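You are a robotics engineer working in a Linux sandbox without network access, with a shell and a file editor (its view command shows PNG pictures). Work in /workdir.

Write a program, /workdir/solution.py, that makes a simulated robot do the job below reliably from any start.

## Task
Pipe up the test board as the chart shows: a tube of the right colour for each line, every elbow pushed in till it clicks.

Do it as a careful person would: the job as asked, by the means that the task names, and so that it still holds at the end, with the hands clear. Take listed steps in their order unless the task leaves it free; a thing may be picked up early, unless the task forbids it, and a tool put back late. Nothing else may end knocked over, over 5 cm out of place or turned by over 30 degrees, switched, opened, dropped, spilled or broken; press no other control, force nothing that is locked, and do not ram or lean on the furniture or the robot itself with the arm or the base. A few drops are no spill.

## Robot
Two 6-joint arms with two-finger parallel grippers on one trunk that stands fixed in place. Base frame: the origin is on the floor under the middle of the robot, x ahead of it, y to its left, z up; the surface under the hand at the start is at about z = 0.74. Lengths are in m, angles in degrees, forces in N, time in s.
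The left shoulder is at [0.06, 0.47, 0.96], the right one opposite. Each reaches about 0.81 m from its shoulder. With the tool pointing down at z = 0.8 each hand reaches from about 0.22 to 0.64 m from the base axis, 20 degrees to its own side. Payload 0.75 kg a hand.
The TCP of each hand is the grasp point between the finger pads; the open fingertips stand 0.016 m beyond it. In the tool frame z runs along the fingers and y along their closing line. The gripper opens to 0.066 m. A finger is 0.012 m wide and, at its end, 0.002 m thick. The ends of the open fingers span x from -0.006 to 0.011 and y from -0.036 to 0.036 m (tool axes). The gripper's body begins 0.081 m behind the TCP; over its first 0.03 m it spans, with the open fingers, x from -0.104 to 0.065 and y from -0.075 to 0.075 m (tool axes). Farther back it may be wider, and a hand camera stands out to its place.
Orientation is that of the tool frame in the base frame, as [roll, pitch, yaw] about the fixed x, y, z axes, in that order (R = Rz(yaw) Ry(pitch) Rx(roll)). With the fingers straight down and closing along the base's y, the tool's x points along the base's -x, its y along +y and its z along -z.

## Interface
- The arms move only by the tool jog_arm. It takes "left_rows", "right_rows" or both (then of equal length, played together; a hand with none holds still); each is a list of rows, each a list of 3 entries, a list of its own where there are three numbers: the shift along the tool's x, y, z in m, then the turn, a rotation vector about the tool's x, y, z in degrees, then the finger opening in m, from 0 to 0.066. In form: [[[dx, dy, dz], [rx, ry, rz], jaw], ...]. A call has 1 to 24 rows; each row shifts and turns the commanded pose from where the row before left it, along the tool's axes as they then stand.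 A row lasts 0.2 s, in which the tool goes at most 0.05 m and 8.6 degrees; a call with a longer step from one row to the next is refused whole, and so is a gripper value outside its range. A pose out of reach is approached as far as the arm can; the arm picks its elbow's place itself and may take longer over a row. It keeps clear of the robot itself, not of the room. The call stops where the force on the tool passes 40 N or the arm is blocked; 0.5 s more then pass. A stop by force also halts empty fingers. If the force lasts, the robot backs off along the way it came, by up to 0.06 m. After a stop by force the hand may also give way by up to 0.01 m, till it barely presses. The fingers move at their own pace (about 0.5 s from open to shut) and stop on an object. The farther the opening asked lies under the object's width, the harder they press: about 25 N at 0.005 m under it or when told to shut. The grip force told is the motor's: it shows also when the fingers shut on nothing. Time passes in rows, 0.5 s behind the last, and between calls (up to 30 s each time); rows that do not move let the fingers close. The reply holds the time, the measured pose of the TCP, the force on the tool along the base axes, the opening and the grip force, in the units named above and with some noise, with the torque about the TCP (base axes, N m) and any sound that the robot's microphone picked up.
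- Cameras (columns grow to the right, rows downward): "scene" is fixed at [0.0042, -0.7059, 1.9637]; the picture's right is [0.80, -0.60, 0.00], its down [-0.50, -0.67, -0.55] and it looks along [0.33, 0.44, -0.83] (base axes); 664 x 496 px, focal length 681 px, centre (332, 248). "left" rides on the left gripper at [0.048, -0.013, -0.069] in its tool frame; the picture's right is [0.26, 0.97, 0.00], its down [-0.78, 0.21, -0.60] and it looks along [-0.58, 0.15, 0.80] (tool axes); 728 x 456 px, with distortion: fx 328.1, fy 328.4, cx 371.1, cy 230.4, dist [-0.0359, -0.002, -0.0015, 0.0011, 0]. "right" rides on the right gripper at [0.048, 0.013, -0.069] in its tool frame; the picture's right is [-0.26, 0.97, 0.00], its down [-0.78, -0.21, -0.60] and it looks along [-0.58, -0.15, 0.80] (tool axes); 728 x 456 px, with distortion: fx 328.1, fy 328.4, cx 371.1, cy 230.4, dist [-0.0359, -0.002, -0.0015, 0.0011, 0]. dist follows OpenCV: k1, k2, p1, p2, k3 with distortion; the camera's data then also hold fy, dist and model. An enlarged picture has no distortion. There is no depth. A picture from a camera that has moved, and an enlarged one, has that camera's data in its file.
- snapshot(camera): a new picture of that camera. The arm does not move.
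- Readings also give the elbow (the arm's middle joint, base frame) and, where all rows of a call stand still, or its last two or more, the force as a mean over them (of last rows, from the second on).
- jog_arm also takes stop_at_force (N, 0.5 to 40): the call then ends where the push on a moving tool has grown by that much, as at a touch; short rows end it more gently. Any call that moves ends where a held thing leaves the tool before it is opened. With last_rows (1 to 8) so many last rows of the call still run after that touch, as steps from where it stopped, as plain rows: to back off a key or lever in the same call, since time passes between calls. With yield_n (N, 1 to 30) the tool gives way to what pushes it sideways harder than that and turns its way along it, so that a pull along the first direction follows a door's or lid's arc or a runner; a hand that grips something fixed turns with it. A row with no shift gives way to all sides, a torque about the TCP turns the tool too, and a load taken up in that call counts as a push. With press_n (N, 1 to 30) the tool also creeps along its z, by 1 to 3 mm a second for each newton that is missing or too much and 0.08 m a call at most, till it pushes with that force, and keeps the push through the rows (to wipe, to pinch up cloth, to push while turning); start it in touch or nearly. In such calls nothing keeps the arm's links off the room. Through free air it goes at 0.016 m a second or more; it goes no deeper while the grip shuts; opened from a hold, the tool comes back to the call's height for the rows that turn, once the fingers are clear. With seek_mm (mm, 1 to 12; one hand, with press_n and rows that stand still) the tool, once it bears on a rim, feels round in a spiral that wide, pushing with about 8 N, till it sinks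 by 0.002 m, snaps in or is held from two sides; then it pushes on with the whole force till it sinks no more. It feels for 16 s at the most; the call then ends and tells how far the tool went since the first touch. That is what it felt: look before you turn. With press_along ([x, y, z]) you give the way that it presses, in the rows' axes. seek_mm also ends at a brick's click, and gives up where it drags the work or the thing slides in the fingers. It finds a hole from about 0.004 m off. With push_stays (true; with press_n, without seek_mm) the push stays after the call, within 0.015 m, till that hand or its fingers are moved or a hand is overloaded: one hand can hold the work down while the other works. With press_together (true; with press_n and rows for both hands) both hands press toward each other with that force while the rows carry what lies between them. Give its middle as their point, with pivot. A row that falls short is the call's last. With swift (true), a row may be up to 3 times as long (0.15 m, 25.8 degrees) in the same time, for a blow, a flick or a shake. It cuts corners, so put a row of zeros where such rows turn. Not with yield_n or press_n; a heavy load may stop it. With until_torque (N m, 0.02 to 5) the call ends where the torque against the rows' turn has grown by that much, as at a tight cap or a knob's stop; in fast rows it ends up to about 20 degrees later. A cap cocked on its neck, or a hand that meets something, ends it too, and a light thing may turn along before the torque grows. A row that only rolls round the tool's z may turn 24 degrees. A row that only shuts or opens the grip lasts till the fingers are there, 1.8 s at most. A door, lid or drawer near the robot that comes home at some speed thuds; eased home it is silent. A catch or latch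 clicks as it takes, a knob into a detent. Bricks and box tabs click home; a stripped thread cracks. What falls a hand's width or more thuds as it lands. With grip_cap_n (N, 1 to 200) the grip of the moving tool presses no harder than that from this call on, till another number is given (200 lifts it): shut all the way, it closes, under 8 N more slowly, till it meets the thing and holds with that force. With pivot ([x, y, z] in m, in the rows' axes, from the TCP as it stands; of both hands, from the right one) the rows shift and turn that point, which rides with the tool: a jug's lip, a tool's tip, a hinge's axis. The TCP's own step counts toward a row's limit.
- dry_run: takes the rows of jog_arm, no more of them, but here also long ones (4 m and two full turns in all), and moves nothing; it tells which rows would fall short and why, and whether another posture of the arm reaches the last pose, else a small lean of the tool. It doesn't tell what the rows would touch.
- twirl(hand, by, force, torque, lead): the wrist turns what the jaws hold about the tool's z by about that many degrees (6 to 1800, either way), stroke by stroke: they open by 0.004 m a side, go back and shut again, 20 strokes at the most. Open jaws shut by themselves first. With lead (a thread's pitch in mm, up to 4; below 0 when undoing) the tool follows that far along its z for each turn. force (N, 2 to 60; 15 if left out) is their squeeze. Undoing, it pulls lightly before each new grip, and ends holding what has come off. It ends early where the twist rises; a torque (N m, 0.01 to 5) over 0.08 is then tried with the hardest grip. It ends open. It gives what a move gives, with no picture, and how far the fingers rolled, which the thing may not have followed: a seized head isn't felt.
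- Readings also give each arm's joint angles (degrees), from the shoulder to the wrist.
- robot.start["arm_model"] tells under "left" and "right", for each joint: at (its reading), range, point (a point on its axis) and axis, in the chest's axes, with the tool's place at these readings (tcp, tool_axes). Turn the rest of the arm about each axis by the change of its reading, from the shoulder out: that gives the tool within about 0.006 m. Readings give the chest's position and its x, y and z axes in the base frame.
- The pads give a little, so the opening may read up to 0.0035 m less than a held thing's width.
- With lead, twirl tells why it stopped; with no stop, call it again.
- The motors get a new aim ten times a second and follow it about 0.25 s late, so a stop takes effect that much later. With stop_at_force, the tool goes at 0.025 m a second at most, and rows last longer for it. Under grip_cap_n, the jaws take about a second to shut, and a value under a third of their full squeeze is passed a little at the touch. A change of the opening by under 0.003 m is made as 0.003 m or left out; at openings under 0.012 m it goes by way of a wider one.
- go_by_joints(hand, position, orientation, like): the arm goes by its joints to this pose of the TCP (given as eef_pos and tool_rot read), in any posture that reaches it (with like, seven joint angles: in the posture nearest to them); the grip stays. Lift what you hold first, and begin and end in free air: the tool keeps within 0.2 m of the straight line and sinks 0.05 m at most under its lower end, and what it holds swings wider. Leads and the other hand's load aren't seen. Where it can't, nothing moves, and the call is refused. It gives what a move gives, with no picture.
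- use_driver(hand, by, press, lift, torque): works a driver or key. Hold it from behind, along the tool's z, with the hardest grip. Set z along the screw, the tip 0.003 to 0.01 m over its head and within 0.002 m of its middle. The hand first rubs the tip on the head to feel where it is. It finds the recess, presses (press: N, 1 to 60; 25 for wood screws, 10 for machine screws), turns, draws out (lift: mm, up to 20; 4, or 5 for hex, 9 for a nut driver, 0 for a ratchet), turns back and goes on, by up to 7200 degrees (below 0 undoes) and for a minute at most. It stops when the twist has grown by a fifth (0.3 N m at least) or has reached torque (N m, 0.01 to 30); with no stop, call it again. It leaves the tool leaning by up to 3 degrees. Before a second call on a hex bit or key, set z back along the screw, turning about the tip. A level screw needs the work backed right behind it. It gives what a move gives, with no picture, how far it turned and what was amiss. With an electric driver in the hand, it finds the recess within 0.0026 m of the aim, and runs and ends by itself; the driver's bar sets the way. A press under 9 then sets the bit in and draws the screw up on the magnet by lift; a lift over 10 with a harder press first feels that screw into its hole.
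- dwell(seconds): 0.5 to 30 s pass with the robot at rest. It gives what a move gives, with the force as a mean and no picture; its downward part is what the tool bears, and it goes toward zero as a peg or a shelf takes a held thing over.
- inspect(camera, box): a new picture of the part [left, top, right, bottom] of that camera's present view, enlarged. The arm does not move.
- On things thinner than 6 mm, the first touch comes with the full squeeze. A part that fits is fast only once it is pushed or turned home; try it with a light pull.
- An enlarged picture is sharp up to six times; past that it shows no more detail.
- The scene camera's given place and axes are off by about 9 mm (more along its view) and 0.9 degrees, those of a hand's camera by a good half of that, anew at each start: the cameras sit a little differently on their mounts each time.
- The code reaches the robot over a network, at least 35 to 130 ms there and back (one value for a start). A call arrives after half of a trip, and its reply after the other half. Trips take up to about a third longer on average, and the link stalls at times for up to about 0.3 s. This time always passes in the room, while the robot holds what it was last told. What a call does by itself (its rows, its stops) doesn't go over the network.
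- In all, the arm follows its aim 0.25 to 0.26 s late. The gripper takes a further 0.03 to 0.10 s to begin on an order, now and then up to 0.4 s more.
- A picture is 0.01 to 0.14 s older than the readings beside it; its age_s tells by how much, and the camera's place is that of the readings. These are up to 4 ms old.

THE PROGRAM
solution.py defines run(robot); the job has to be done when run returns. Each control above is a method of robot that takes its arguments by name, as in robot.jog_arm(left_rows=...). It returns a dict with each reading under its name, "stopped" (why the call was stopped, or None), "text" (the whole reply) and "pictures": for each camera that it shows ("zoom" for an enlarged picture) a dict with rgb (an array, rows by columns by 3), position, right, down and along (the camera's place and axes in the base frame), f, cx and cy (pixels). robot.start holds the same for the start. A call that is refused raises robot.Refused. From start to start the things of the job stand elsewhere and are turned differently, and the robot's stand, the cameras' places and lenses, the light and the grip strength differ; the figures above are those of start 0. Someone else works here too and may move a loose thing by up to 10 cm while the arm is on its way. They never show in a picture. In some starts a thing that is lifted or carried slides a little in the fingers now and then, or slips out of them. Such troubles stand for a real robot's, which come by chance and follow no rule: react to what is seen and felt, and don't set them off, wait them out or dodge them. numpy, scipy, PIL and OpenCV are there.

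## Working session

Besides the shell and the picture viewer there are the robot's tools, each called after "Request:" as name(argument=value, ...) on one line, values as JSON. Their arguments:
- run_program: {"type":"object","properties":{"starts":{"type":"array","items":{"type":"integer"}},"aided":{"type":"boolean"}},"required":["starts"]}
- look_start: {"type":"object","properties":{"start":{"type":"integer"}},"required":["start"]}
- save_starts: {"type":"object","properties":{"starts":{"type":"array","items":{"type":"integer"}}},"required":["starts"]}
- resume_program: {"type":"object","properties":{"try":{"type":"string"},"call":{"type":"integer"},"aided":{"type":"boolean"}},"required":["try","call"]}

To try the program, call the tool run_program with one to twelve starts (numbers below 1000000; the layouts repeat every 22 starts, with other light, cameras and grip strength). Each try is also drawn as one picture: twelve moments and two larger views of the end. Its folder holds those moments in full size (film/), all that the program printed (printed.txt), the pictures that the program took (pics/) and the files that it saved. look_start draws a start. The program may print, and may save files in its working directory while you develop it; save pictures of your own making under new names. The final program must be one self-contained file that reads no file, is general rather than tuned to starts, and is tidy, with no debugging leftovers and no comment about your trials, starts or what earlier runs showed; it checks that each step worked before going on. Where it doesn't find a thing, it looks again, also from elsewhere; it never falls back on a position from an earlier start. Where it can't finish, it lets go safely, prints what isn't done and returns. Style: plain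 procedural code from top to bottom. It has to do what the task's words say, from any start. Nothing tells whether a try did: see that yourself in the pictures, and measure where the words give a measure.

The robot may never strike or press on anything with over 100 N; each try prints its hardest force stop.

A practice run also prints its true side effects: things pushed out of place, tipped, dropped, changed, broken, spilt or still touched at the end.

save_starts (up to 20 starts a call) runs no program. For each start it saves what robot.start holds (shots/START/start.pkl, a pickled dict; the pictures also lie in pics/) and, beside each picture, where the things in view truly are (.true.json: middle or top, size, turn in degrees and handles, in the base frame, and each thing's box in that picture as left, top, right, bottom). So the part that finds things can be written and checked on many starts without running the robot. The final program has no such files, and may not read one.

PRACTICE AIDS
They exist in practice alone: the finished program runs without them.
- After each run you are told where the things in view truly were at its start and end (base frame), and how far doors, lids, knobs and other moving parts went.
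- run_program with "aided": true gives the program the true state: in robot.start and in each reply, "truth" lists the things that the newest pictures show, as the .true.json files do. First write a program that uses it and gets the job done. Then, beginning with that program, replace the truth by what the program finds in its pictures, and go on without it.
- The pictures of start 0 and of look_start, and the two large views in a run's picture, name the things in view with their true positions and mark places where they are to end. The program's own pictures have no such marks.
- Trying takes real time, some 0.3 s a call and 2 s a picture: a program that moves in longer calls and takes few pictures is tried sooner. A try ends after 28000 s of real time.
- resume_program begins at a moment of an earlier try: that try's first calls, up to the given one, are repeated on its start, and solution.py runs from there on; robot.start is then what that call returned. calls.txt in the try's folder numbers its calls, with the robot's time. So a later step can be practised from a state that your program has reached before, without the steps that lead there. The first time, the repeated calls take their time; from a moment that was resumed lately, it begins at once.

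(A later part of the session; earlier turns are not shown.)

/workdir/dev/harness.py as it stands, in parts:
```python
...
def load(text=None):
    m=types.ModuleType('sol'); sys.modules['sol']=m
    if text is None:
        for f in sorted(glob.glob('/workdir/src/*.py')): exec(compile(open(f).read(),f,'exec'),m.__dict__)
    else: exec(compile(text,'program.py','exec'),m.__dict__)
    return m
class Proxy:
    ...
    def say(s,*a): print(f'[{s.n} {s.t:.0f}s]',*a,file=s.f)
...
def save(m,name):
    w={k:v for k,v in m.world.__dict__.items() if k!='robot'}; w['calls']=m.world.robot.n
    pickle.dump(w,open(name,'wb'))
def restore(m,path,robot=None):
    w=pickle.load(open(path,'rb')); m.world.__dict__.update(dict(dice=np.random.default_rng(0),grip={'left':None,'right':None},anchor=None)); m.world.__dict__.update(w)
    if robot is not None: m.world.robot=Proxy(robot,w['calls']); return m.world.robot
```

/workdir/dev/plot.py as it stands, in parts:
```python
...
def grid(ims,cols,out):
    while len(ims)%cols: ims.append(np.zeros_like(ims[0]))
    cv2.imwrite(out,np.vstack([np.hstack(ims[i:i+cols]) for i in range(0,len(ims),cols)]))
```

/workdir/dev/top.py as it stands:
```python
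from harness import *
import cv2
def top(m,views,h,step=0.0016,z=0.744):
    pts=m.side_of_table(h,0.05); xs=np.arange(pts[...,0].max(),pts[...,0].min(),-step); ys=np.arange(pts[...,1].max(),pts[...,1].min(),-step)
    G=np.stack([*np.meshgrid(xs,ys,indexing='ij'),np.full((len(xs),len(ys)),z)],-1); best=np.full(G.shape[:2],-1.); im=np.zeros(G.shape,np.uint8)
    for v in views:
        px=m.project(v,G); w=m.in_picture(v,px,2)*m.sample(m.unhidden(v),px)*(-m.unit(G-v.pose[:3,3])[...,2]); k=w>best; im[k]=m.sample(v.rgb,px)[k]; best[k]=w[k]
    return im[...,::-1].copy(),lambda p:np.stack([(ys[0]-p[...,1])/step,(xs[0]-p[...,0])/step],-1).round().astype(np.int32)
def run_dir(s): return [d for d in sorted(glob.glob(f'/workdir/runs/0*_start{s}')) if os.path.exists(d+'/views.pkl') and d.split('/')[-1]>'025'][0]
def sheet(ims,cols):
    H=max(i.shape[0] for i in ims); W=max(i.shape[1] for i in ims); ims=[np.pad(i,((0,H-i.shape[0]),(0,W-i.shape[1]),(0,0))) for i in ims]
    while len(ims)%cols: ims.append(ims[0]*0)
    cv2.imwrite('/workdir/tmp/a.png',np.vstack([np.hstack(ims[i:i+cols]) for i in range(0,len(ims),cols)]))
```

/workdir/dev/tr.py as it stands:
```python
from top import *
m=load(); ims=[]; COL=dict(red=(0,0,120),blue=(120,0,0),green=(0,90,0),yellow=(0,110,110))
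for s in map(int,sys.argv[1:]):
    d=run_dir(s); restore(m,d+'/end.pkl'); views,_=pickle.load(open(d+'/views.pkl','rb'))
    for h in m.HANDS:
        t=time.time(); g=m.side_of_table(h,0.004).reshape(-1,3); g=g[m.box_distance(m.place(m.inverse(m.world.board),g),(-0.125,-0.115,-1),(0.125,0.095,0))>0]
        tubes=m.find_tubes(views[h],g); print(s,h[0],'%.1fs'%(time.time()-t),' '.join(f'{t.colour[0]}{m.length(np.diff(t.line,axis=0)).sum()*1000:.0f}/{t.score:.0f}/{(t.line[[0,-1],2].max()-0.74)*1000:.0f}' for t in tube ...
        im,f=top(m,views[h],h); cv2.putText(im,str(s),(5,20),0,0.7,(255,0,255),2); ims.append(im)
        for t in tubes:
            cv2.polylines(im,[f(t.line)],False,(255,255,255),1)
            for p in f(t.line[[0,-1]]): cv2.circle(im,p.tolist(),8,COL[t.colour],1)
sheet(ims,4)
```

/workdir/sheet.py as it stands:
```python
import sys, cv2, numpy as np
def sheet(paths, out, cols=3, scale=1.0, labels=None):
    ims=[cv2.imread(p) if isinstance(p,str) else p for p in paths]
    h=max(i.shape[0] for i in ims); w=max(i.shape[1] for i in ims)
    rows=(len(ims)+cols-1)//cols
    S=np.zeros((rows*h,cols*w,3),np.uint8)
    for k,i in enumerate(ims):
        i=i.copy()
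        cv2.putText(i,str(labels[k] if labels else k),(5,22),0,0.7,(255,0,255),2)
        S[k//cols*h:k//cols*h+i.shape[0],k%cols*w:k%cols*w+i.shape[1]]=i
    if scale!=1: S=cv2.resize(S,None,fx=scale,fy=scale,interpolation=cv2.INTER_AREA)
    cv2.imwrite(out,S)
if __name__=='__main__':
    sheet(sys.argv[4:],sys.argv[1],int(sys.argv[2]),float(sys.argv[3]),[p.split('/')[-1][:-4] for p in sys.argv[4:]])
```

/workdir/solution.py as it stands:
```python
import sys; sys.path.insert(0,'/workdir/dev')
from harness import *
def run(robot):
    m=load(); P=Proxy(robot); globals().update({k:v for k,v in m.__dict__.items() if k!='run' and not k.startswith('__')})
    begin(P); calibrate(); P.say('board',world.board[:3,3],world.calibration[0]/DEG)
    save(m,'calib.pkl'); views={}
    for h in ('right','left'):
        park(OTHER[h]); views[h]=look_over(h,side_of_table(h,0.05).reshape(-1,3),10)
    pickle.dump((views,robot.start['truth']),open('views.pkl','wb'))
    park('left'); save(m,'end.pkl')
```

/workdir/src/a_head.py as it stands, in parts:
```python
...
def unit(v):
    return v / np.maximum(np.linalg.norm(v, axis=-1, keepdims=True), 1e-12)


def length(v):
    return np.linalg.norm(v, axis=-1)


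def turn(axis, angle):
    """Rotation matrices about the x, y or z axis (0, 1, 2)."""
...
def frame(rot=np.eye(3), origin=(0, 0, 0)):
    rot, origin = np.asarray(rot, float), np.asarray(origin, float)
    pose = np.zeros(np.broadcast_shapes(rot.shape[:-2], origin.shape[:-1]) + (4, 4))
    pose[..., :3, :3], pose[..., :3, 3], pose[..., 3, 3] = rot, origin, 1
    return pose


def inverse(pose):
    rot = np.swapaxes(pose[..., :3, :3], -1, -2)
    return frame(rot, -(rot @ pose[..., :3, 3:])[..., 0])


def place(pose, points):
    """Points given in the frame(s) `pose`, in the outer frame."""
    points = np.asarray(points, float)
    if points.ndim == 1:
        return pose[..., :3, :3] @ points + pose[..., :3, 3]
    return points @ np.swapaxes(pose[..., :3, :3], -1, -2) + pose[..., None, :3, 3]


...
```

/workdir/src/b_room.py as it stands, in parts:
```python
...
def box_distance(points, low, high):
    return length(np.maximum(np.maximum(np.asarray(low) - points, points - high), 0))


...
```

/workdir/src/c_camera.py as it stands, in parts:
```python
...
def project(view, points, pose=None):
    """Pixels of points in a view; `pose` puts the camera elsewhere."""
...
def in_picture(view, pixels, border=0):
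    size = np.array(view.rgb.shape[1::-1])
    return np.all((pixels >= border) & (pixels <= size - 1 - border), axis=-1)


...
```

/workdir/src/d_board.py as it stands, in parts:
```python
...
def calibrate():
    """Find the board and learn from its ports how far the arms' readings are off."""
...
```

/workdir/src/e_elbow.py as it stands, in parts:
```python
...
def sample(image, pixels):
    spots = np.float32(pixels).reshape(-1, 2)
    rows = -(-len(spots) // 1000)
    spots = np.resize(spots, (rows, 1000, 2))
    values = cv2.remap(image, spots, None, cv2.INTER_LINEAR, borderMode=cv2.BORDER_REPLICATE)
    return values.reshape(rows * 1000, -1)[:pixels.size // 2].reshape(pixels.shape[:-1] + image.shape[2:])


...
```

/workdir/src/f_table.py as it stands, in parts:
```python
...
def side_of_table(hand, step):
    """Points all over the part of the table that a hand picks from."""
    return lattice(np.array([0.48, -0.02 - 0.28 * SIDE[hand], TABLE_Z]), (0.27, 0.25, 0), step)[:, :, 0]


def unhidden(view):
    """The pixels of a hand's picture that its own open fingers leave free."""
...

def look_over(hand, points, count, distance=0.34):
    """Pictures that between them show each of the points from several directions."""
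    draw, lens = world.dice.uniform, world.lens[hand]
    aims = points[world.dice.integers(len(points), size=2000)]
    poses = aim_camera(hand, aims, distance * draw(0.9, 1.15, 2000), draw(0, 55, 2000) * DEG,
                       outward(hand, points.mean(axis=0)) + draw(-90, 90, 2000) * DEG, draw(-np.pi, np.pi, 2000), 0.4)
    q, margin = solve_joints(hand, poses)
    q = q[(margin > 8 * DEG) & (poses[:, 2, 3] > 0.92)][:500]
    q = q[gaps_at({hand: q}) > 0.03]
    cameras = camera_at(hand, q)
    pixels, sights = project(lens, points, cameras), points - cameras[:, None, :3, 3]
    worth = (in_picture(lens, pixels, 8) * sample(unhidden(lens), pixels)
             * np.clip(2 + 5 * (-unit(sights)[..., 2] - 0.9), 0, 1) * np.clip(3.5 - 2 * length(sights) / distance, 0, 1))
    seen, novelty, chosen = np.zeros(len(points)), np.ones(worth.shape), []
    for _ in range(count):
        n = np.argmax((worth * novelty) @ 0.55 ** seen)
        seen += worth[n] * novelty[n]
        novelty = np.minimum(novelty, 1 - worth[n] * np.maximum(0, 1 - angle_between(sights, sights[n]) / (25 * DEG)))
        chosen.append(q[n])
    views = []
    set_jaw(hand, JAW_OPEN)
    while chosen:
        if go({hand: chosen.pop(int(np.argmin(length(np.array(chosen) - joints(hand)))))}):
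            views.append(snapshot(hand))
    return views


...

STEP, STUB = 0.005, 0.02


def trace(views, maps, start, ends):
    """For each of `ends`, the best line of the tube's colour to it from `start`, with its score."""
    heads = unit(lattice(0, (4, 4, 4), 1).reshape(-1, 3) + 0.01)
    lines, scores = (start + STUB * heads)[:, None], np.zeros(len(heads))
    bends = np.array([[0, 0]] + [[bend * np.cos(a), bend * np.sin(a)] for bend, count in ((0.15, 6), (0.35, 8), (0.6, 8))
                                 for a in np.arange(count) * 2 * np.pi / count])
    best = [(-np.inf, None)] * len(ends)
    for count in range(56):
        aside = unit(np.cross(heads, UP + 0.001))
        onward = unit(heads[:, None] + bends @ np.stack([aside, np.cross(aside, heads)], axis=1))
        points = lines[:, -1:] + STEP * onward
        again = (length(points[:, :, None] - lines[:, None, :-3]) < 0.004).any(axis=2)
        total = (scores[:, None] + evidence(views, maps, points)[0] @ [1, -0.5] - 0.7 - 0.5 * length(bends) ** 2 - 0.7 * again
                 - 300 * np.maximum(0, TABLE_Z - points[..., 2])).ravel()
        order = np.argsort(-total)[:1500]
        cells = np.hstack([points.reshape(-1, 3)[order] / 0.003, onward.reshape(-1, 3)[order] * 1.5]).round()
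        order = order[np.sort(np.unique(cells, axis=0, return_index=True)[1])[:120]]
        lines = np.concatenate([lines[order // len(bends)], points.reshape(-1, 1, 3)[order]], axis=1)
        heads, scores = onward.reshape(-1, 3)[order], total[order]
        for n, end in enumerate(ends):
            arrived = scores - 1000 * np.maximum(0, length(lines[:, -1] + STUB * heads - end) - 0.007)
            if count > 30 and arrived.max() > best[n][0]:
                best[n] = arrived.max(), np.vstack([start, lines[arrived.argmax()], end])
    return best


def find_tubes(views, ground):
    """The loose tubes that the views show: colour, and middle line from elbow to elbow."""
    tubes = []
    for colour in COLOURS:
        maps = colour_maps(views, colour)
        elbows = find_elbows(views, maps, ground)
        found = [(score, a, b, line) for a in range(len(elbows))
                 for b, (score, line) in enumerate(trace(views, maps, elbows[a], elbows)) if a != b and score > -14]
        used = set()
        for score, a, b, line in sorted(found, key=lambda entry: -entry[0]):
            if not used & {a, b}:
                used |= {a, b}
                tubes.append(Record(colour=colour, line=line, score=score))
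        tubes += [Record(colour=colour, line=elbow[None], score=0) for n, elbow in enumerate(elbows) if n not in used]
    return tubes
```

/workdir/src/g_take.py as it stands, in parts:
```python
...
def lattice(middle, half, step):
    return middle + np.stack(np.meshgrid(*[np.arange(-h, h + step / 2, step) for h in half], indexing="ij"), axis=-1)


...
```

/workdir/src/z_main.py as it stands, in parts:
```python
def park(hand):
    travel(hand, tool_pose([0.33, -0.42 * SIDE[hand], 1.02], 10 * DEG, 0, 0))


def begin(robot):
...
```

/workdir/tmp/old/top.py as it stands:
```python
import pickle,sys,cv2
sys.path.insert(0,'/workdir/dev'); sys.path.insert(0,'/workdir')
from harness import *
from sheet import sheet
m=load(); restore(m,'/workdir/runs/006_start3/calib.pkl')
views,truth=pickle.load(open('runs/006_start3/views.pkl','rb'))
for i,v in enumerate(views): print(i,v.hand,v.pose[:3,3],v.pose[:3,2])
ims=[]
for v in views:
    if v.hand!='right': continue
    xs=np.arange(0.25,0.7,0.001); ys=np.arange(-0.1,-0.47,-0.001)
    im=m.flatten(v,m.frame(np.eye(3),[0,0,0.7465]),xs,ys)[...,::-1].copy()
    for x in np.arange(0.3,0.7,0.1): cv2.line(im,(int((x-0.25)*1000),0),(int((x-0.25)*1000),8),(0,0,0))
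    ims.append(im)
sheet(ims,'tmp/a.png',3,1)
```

View /workdir/tmp/a.png

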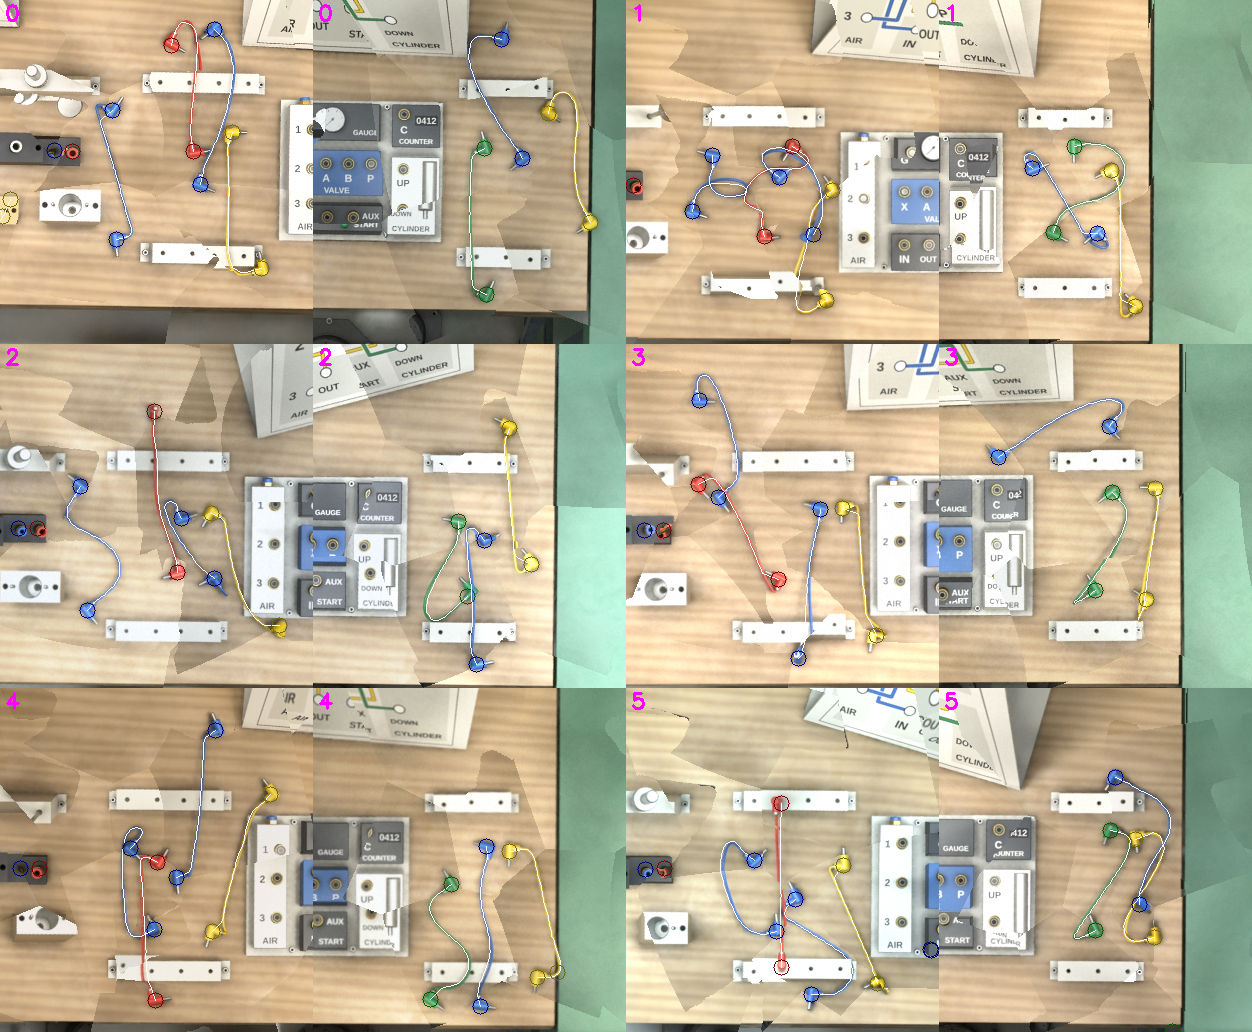

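```bash
cd /workdir && python3 - <<'EOF'
s=open('src/f_table.py').read()
s=s.replace("STEP, STUB = 0.005, 0.02","TUBE_LENGTH, STEP, STUB = 0.268, 0.005, 0.02  # from the middle of one elbow to the other's")
s=s.replace("for count in range(56):","for count in range(1, 50):")
s=s.replace("""            arrived = scores - 1000 * np.maximum(0, length(lines[:, -1] + STUB * heads - end) - 0.007)
            if count > 30 and arrived.max() > best[n][0]:""","""            arrived = (scores - 1000 * np.maximum(0, length(lines[:, -1] + STUB * heads - end) - 0.007)
                       - 300 * np.abs(STUB + count * STEP + length(lines[:, -1] - end) - TUBE_LENGTH))
            if arrived.max() > best[n][0]:""")
open('src/f_table.py','w').write(s)
EOF
(dev/py dev/tr.py 0 1 2 3 4 5 > tmp/o1.txt; cp tmp/a.png tmp/b.png) ; cat tmp/o1.txt; dev/py dev/tr.py 6 7 8 9 10; cat runs/013_start3/solution.py; cat runs/024_start3/solution.py
```

```text
0 l 5.3s r269/5/9 r0/0/24 y271/4/10 y0/0/15 y0/0/12 b268/5/9 b268/2/8 b0/0/25
0 r 3.7s y269/7/10 g264/3/9 b268/6/10
1 l 4.5s r269/-0/8 r0/0/26 y268/1/10 b268/5/24 b268/5/8
1 r 3.6s y268/1/7 g269/5/8 b0/0/8 b0/0/8
2 l 5.3s r268/6/7 r0/0/22 y236/-6/12 b268/5/8 b0/0/7 b0/0/7 b0/0/22
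2 r 3.5s y261/-3/13 g268/-1/9 b267/2/11
3 l 4.8s r227/-7/8 r0/0/26 y228/-9/9 b267/3/11 b259/2/9 b0/0/27
3 r 3.1s y270/3/7 g267/2/7 b268/5/8
4 l 4.8s r267/5/8 r0/0/27 y251/-1/9 b262/2/9 b266/2/9 b0/0/28
4 r 3.4s y270/5/10 y0/0/5 g267/3/8 b269/5/9
5 l 6.2s r268/1/32 r0/0/23 y0/0/8 y0/0/6 b267/-1/7 b270/-7/7 b0/0/24 b0/0/33 b0/0/14
5 r 4.0s y273/-2/10 g267/3/9 g0/0/9 b268/5/17
6 l 4.9s r268/4/12 r0/0/29 y0/0/13 y0/0/12 b269/-3/11 b261/-3/13 b0/0/30
6 r 3.4s y256/-0/8 g268/-6/7 b268/-0/10
7 l 4.6s r270/5/8 r0/0/23 y258/-2/14 b231/-8/11 b0/0/7 b0/0/9 b0/0/23
7 r 3.6s y267/5/37 g0/0/10 g0/0/10 g0/0/6 b269/3/11
8 l 4.9s r271/2/8 r0/0/25 y268/4/8 b267/5/9 b236/-5/9 b0/0/26
8 r 4.5s y268/3/6 y0/0/7 y0/0/8 g259/-2/7 g0/0/17 b267/4/13
9 l 4.4s r270/3/16 r0/0/28 y268/-1/12 b268/2/10 b267/-2/14 b0/0/29
9 r 3.5s y234/-5/9 g267/1/9 b268/4/9
10 l 4.8s r268/3/8 r0/0/28 y268/3/8 b266/2/9 b267/-2/8
10 r 3.5s y269/5/11 g262/-7/11 b267/1/11
import sys; sys.path.insert(0,'/workdir/dev')
from harness import *
def run(robot):
    m=load(); globals().update({k:v for k,v in m.__dict__.items() if k!='run' and not k.startswith('__')})
    P=restore(m,'/workdir/runs/009_start3/held.pkl',robot); take_readings(robot.start)
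    world.grip['right']=Record(kind='tube'); world.hanging=np.linspace([0,0,-0.03],[0,0,-0.22],8)
    travel('right',tool_pose([0.42,-0.05,1.14],25*DEG,50*DEG,0),stride=0.02)
    mid=tool('right')[:3,3]-[0,0,0.19]
    v=look_at('left',mid,0.27); t0=P.t
    for i in range(8):
        cs=[]
        for k in range(6):
            v=close_up('left',mid,0.07); d=depth_in(has_colour(v,'yellow'))*pixel_size(v,mid); ys,xs=np.nonzero(d>0.004); cs.append(np.array([xs.mean(),ys.mean()])*pixel_size(v,mid)); time.sleep(0.05)
        pause(3); P.say(P.t-t0,np.ptp(cs,axis=0)*1000)
    E,views=find_hanging('left','yellow',mid,(0.08,0.08,0.06))
    leans=np.array([-35,-25,25,35])*DEG
    mv,g=arrange('left',E,body_grasps(leans),np.zeros(4),swivels(E),0.036)
    P.say(mv,g)
    world.E=E; world.mv=mv; world.g=g
    save(m,'end.pkl')
import sys; sys.path.insert(0,'/workdir/dev')
from harness import *
def run(robot):
    m=load(); globals().update({k:v for k,v in m.__dict__.items() if k!='run' and not k.startswith('__')})
    P=restore(m,'/workdir/runs/023_start3/in.pkl',robot); take_readings(robot.start)
    T,port=world.T,world.port; h='left'; G=world.grip[h].elbow
    KP=np.array([240,240,240,90,90,30.])
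    def tip(): return place(held_elbow(h),STEM_TIP)-port
    def show(tag=''):
        r=world.reply; e=held_elbow('left')
        P.say(tag,'tip',(tip()*1000).round(1),'axis',(e[:2,2]/DEG).round(1),'az',round(np.arctan2(e[1,0],e[0,0])/DEG,1),'e',((world.command[h]-world.read[h])/DEG).round(2),'F',r.get('left_mean force',r['left_ft_force']),'M',r['left_moment'],r['left_opening'])
    def at(v,a=0):
        R=frame(turn(2,a))@T; return shifted(R,port+v-place(R@G,STEM_TIP))
    xy=tip()[:2]; lead=np.clip(world.command[h]-world.read[h]-sag(h,joints(h)),-STICTION,STICTION)
    def push(F,lead):
        q=solve_joints(h,at([*xy,tip()[2]]))[0]
        p=place(forward(h,q+np.vstack([np.zeros(6),1e-5*np.eye(6)]))@G,STEM_TIP); Jz=(p[1:,2]-p[0,2])/1e-5
        r=send({h:(q-world.offset[h]+sag(h,q)+lead-Jz*F/KP)[None]},stride=0.006,rest=2); show(F); return r
    for F in (4,6,8,10,12,14,16,18,20,23,26,29,32):
        r=push(F,lead)
        if r.get('heard') or r['stopped']: break
    push(F,lead); push(0,0*lead); push(-3,-lead); push(-6,-lead); push(0,0*lead)
    close_up(h,port+[0,0,0.015],0.03)
    for a in (8,16,24):
        glide(h,at([*xy,tip()[2]],a*DEG),stride=0.01); show(a)
    close_up(h,port+[0,0,0.015],0.03); close_up('right',port+[0,0,0.015],0.04)
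    set_jaw(h,0.026); show('open'); close_up(h,port+[0,0,0.015],0.03)
    world.grip[h]=None
    glide(h,shifted(tool(h),[0,0,0.05]),stride=0.02)
    close_up('right',port+[0,0,0.015],0.04); snapshot('right')
    save(m,'end.pkl')
```

View /workdir/tmp/a.png

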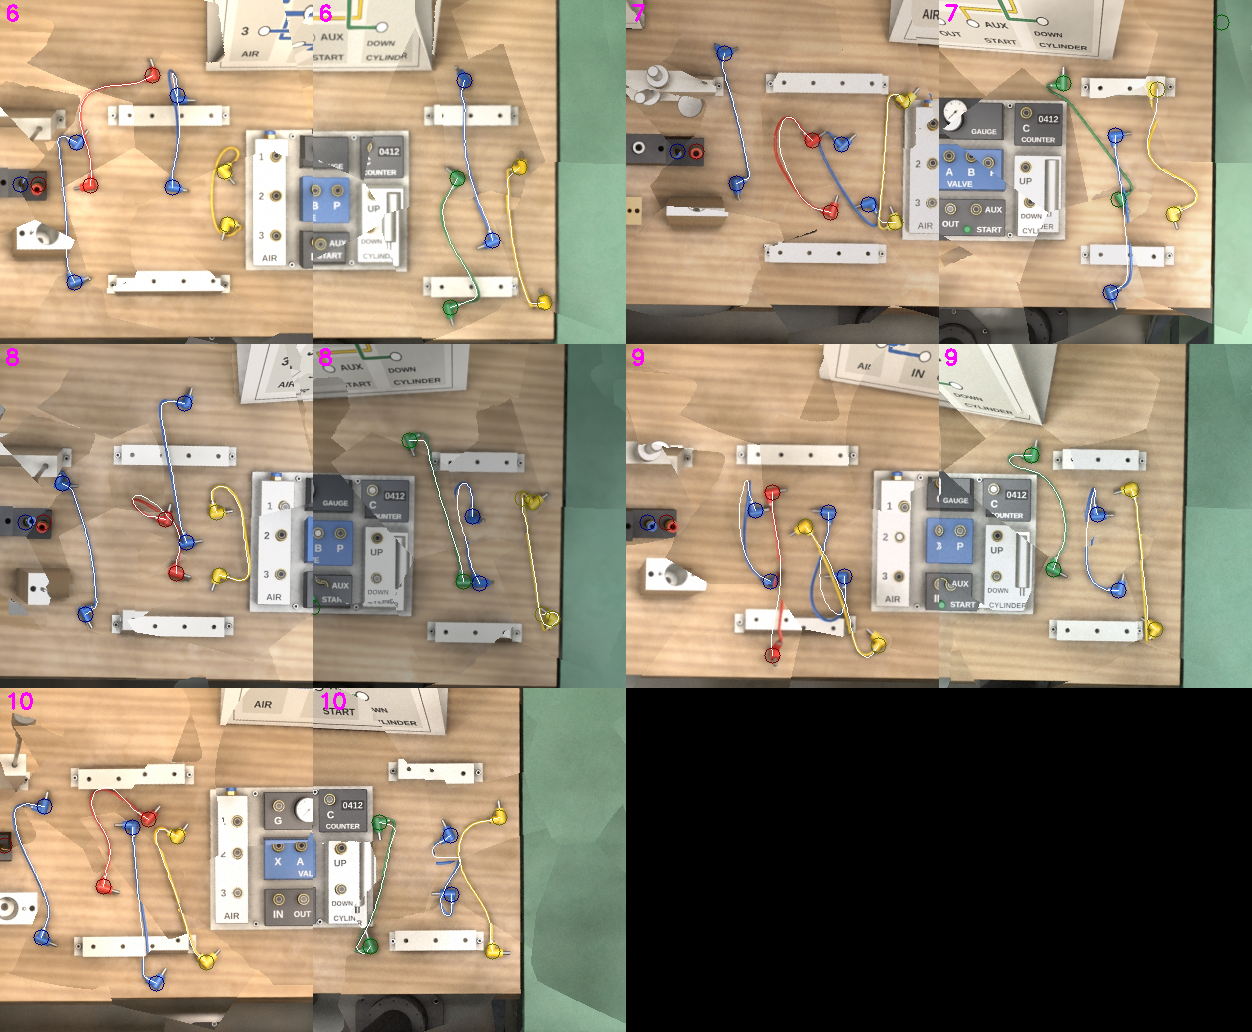

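```bash
cd /workdir && python3 - <<'EOF'
s=open('src/f_table.py').read()
a=s.index("        order = np.argsort(-total)[:1500]"); b=s.index("        lines = np.concatenate([lines[order")
s=s[:a]+'''        order, states = np.argsort(-total), np.concatenate([points, 0.005 * onward], axis=2).reshape(-1, 6)
        order = order[first_in_cell(states[order], 0.0028)]
        leaders = first_in_cell(states[order], 0.008)[:90]
        order = order[np.union1d(leaders, np.arange(min(50, len(order))))]
'''+s[b:]
s=s.replace('''def trace(views''','''def first_in_cell(states, size):
    """Which of the states are the first in their cell of a grid."""
    return np.sort(np.unique(np.floor(states / size) @ 331.0 ** np.arange(states.shape[1]), return_index=True)[1])


def trace(views''')
open('src/f_table.py','w').write(s)
EOF
(dev/py dev/tr.py 0 1 2 3 4 5 > tmp/o1.txt; cp tmp/a.png tmp/b.png) ; cat tmp/o1.txt; dev/py dev/tr.py 6 7 8 9 10
```

```text
0 l 5.8s r268/5/9 r0/0/24 y270/5/10 y0/0/15 y0/0/12 b268/5/9 b274/-4/8 b0/0/25
0 r 3.4s y268/7/10 g263/3/9 b267/6/10
1 l 4.5s r268/1/8 r0/0/26 y268/1/10 b268/5/24 b268/5/8
1 r 3.2s y264/2/7 g268/5/8 b0/0/8 b0/0/8
2 l 4.8s r268/6/7 r0/0/22 y235/-6/12 b268/5/8 b267/0/7 b0/0/22
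2 r 3.4s y266/-4/13 g264/-1/9 b269/2/11
3 l 4.8s r226/-8/8 r0/0/26 y237/-8/9 b268/3/11 b262/3/9 b0/0/27
3 r 3.3s y268/3/7 g268/2/7 b268/5/8
4 l 5.0s r266/5/8 r0/0/27 y248/-1/9 b269/2/9 b262/2/9 b0/0/28
4 r 3.9s y268/5/10 y0/0/5 g264/2/8 b270/5/9
5 l 5.6s r267/1/32 r0/0/23 y0/0/8 y0/0/6 b267/-1/7 b268/-7/7 b268/-8/33 b0/0/24
5 r 3.9s y271/-1/10 g268/3/9 g0/0/9 b267/5/17
6 l 4.6s r268/4/12 r0/0/29 y268/-10/13 b264/-1/13 b268/-3/11 b0/0/30
6 r 3.5s y256/-0/8 g268/-7/7 b268/-0/10
7 l 4.9s r269/5/8 r0/0/23 y266/-2/14 b268/-1/9 b230/-8/11 b0/0/23
7 r 3.6s y268/5/37 g274/-12/10 g0/0/6 b269/3/11
8 l 4.8s r270/3/8 r0/0/25 y270/4/8 b268/6/9 b232/-5/9 b0/0/26
8 r 4.6s y269/3/6 y245/-12/8 g270/-1/7 g0/0/17 b268/4/13
9 l 4.4s r269/3/16 r0/0/28 y266/-1/12 b267/2/10 b268/-2/14 b0/0/29
9 r 3.0s y242/-4/9 g270/1/9 b269/4/9
10 l 4.6s r268/3/8 r0/0/28 y267/3/8 b265/2/9 b268/-2/8
10 r 3.5s y269/5/11 g256/-9/11 b266/1/11
```

```bash
cd /workdir && cat > dev/tr2.py <<'EOF'
from top import *
m=load(); ims=[]
for arg in sys.argv[1:]:
    s,h,c=arg.split(','); h=dict(l='left',r='right')[h]
    d=run_dir(s); restore(m,d+'/end.pkl'); views,_=pickle.load(open(d+'/views.pkl','rb')); views=views[h]
    g=m.side_of_table(h,0.004).reshape(-1,3); g=g[m.box_distance(m.place(m.inverse(m.world.board),g),(-0.125,-0.115,-1),(0.125,0.095,0))>0]
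    C=m.COLOURS; m.COLOURS={c:C[c]}; tubes=m.find_tubes(views,g); m.COLOURS=C
    pts=np.vstack([t.line for t in tubes if t.line[0,1]<0.38])
    def shown(v): px=m.project(v,pts); return (m.in_picture(v,px)*m.sample(m.unhidden(v),px)).mean()
    for v in sorted(views,key=shown)[-4:]:
        im=cv2.resize(v.rgb[...,::-1],None,fx=2,fy=2)
        for t in tubes:
            for p in m.project(v,t.line)*2+0.5: cv2.circle(im,p.round().astype(int).tolist(),1,(255,0,255),-1)
        px=m.project(v,pts)*2; c0=(px.max(0)+px.min(0))/2; r=max(np.ptp(px,axis=0).max()/2+60,180)
        ims.append(cv2.warpAffine(im,np.array([[180/r,0,180-c0[0]*180/r],[0,180/r,180-c0[1]*180/r]]),(360,360),flags=cv2.INTER_AREA))
sheet(ims,4)
EOF
dev/py dev/tr2.py 1,r,blue 5,l,yellow 3,l,red 7,r,green
```

```text
Traceback (most recent call last):
  File "/workdir/dev/tr2.py", line 8, in <module>
    pts=np.vstack([t.line for t in tubes if t.line[0,1]<0.38])
ValueError: need at least one array to concatenate
```

View /workdir/tmp/a.png

```text
The path /workdir/tmp/a.png does not exist. Please provide a valid path.
```

```bash
cd /workdir && sed -i 's/ if t.line\[0,1\]<0.38\]/ if m.place(m.inverse(m.world.board),t.line[0])[0]>-0.46]/' dev/tr2.py && dev/py dev/tr2.py 1,r,blue 5,l,yellow 3,l,red 7,r,green
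```

```text
(no output)
```

View /workdir/tmp/a.png

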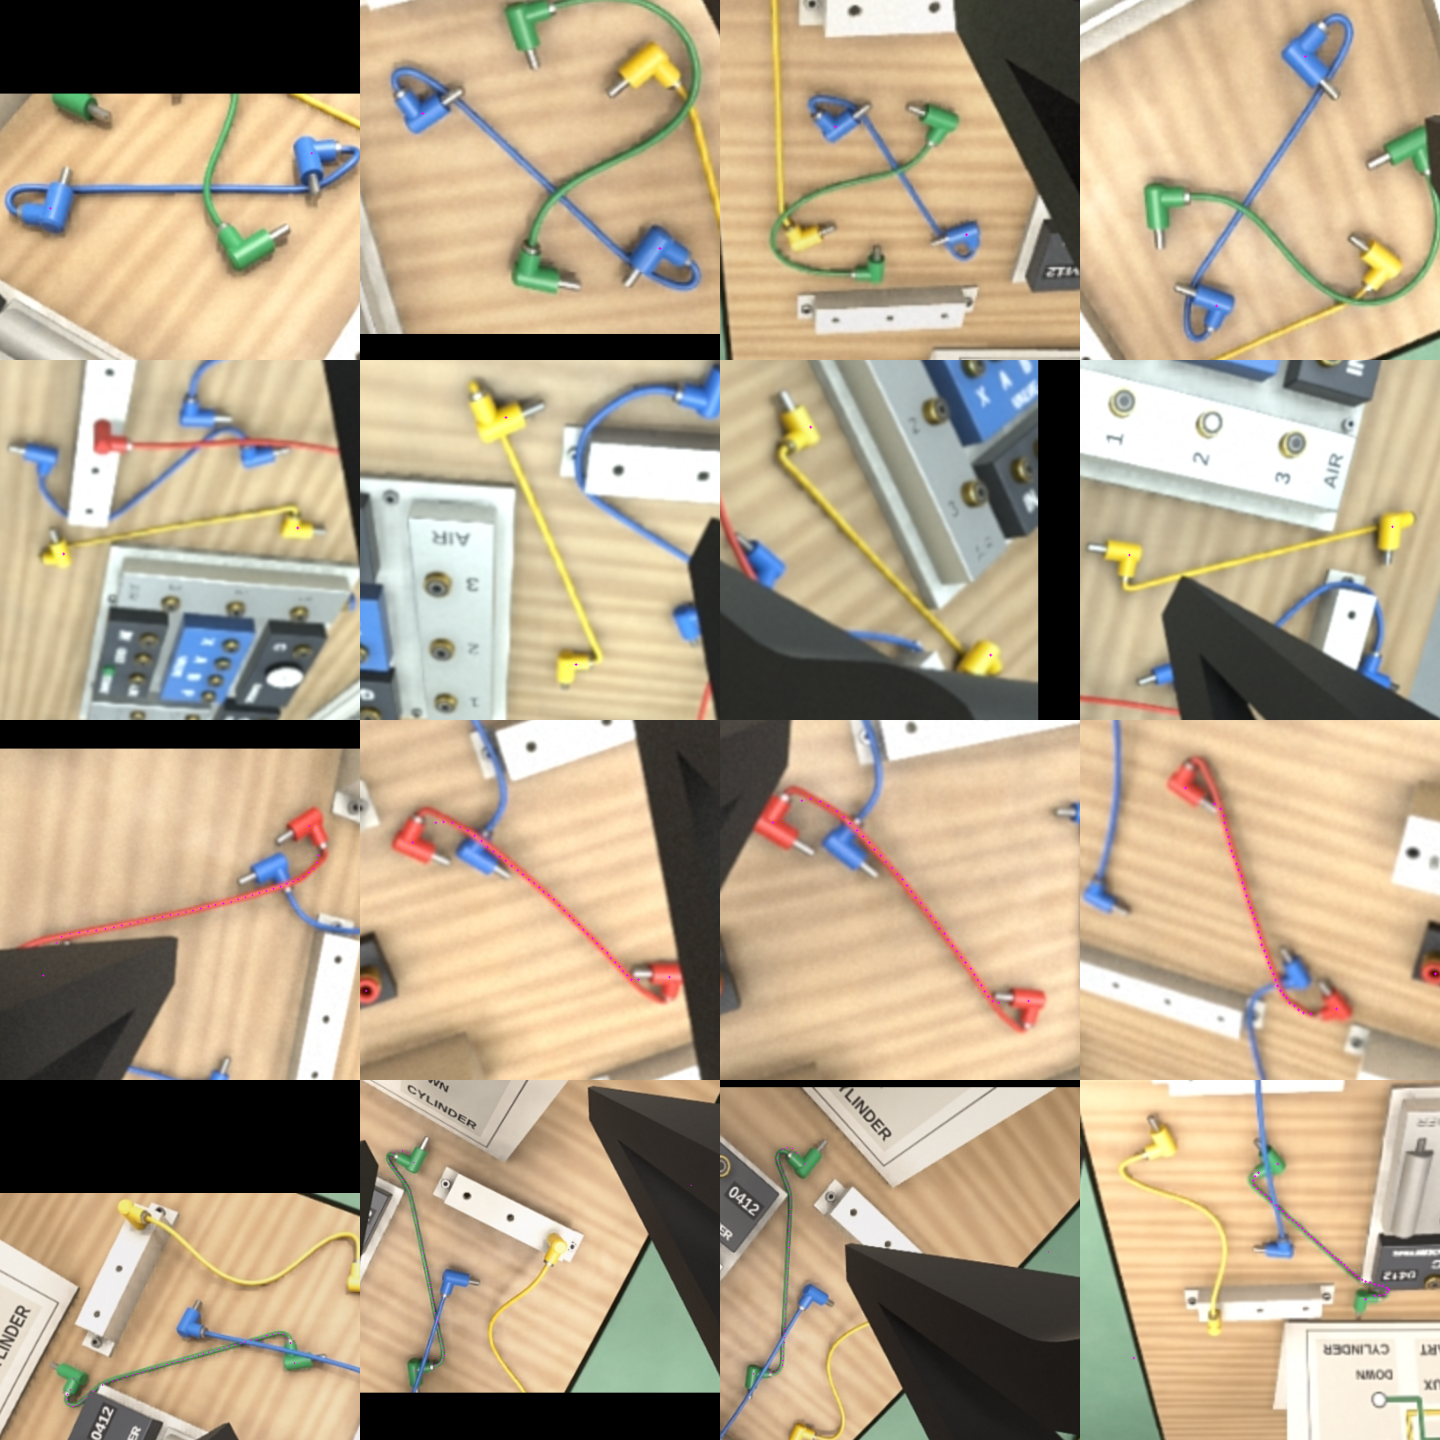

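```bash
cd /workdir && python3 - <<'EOF'
s=open('src/f_table.py').read()
s=s.replace("for bend, count in ((0.15, 6), (0.35, 8), (0.6, 8))","for bend, count in ((0.16, 6), (0.4, 8), (0.8, 8), (1.5, 8))")
s=s.replace("- 0.5 * length(bends) ** 2 - 0.7 * again","- 0.3 * length(bends) ** 1.3 - 0.7 * again")
s=s.replace("- 300 * np.abs(STUB","- 120 * np.abs(STUB")
s=s.replace("""arrived = (scores - 1000 * np.maximum(0, length(lines[:, -1] + STUB * heads - end) - 0.007)
""","""arrived = (scores - 300 * np.maximum(0, length(lines[:, -1] + STUB * heads - end) - 0.007)
""")
open('src/f_table.py','w').write(s)
EOF
(dev/py dev/tr.py 0 1 2 3 4 5 > tmp/o1.txt; cp tmp/a.png tmp/b.png) ; cat tmp/o1.txt; dev/py dev/tr.py 6 7 8 9 10
```

```text
0 l 6.9s r268/4/9 r0/0/24 y270/5/10 y262/-9/15 b268/5/9 b268/4/8 b0/0/25
0 r 3.8s y270/6/10 g267/4/9 b267/6/10
1 l 5.4s r267/0/8 r0/0/26 y267/1/10 b268/4/24 b267/4/8
1 r 4.1s y267/5/7 g269/4/8 b270/-2/8
2 l 6.0s r268/6/7 r0/0/22 y267/1/12 b267/5/8 b266/-3/7 b0/0/22
2 r 3.8s y267/1/13 g265/-1/9 b268/1/11
3 l 6.2s r261/3/8 r0/0/26 y240/-0/9 b267/3/9 b268/3/11 b0/0/27
3 r 3.8s y268/3/7 g269/1/7 b266/4/8
4 l 6.3s r266/5/8 r0/0/27 y263/3/9 b268/3/9 b264/3/9 b0/0/28
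4 r 4.8s y272/5/10 y0/0/5 g263/2/8 b270/5/9
5 l 7.0s r268/1/32 r0/0/23 y255/-9/8 b266/-1/7 b265/-7/7 b279/-10/33 b0/0/24
5 r 4.5s y274/-2/10 g268/3/9 g0/0/9 b269/5/17
6 l 5.8s r269/3/12 r0/0/29 y265/1/13 b265/-1/13 b267/-3/11 b0/0/30
6 r 3.8s y260/2/8 g268/-7/7 b268/-0/10
7 l 6.0s r271/4/8 r0/0/23 y263/3/14 b263/-0/11 b267/-2/9 b0/0/23
7 r 4.5s y268/5/37 g268/-6/10 g0/0/6 b269/3/11
8 l 6.0s r271/3/8 r0/0/25 y270/3/8 b269/5/9 b269/3/9 b0/0/26
8 r 5.6s y266/3/6 y270/-1/8 g269/-0/7 g0/0/17 b266/3/13
9 l 5.2s r272/4/16 r0/0/28 y267/-1/12 b267/1/10 b268/-2/14 b0/0/29
9 r 3.8s y267/2/9 g268/1/9 b267/3/9
10 l 5.4s r269/2/8 r0/0/28 y267/3/8 b267/2/9 b268/-2/8
10 r 3.9s y269/5/11 g256/-1/11 b268/1/11
```

```bash
cd /workdir && python3 - <<'EOF'
s=open('src/f_table.py').read()
s=s.replace('''def look_over(hand, points, count, distance=0.34):
    """Pictures that between them show each of the points from several directions."""''','''def look_over(hand, points, count, distance=0.34, facing=UP):
    """Pictures that between them show each point of a surface from several directions."""''')
s=s.replace("draw(0, 55, 2000) * DEG,\n","draw(0, 55 + 50 * (1 - facing[2]), 2000) * DEG,\n")
s=s.replace("(-unit(sights)[..., 2] - 0.9)","(-unit(sights) @ facing - 0.9)")
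s=s.replace("""        used = set()
        for score, a, b, line in sorted(found, key=lambda entry: -entry[0]):
            if not used & {a, b}:
                used |= {a, b}
                tubes.append(Record(colour=colour, line=line, score=score))
        tubes += [Record(colour=colour, line=elbow[None], score=0) for n, elbow in enumerate(elbows) if n not in used]
""","""        used, taken = set(), np.zeros((1, 3))
        for score, a, b, line in sorted(found, key=lambda entry: -entry[0]):
            if not used & {a, b} and np.mean(length(line[:, None] - taken).min(axis=1) < 0.005) < 0.4:
                used, taken = used | {a, b}, np.vstack([taken, line])
                tubes.append(Record(colour=colour, line=line, score=score))
""")
open('src/f_table.py','w').write(s)
EOF
cat > solution.py <<'EOF'
import sys; sys.path.insert(0,'/workdir/dev')
from harness import *
def run(robot):
    m=load(); P=Proxy(robot); globals().update({k:v for k,v in m.__dict__.items() if k!='run' and not k.startswith('__')})
    begin(P); calibrate(); P.say('board',world.board[:3,3],world.calibration[0]/DEG)
    save(m,'calib.pkl'); views={}
    C=world.board@frame(turn(0,68*DEG),[0,0.25,0.1])
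    views['chart']=look_over('right',place(C,lattice(0,(0.2,0.14,0),0.04).reshape(-1,3)),4,0.4,C[:3,2])
    for h in ('right','left'):
        park(OTHER[h]); views[h]=look_over(h,side_of_table(h,0.05).reshape(-1,3),10)
    pickle.dump((views,robot.start['truth']),open('views.pkl','wb'))
    park('left'); save(m,'end.pkl')
EOF
```

```text
(no output)
```

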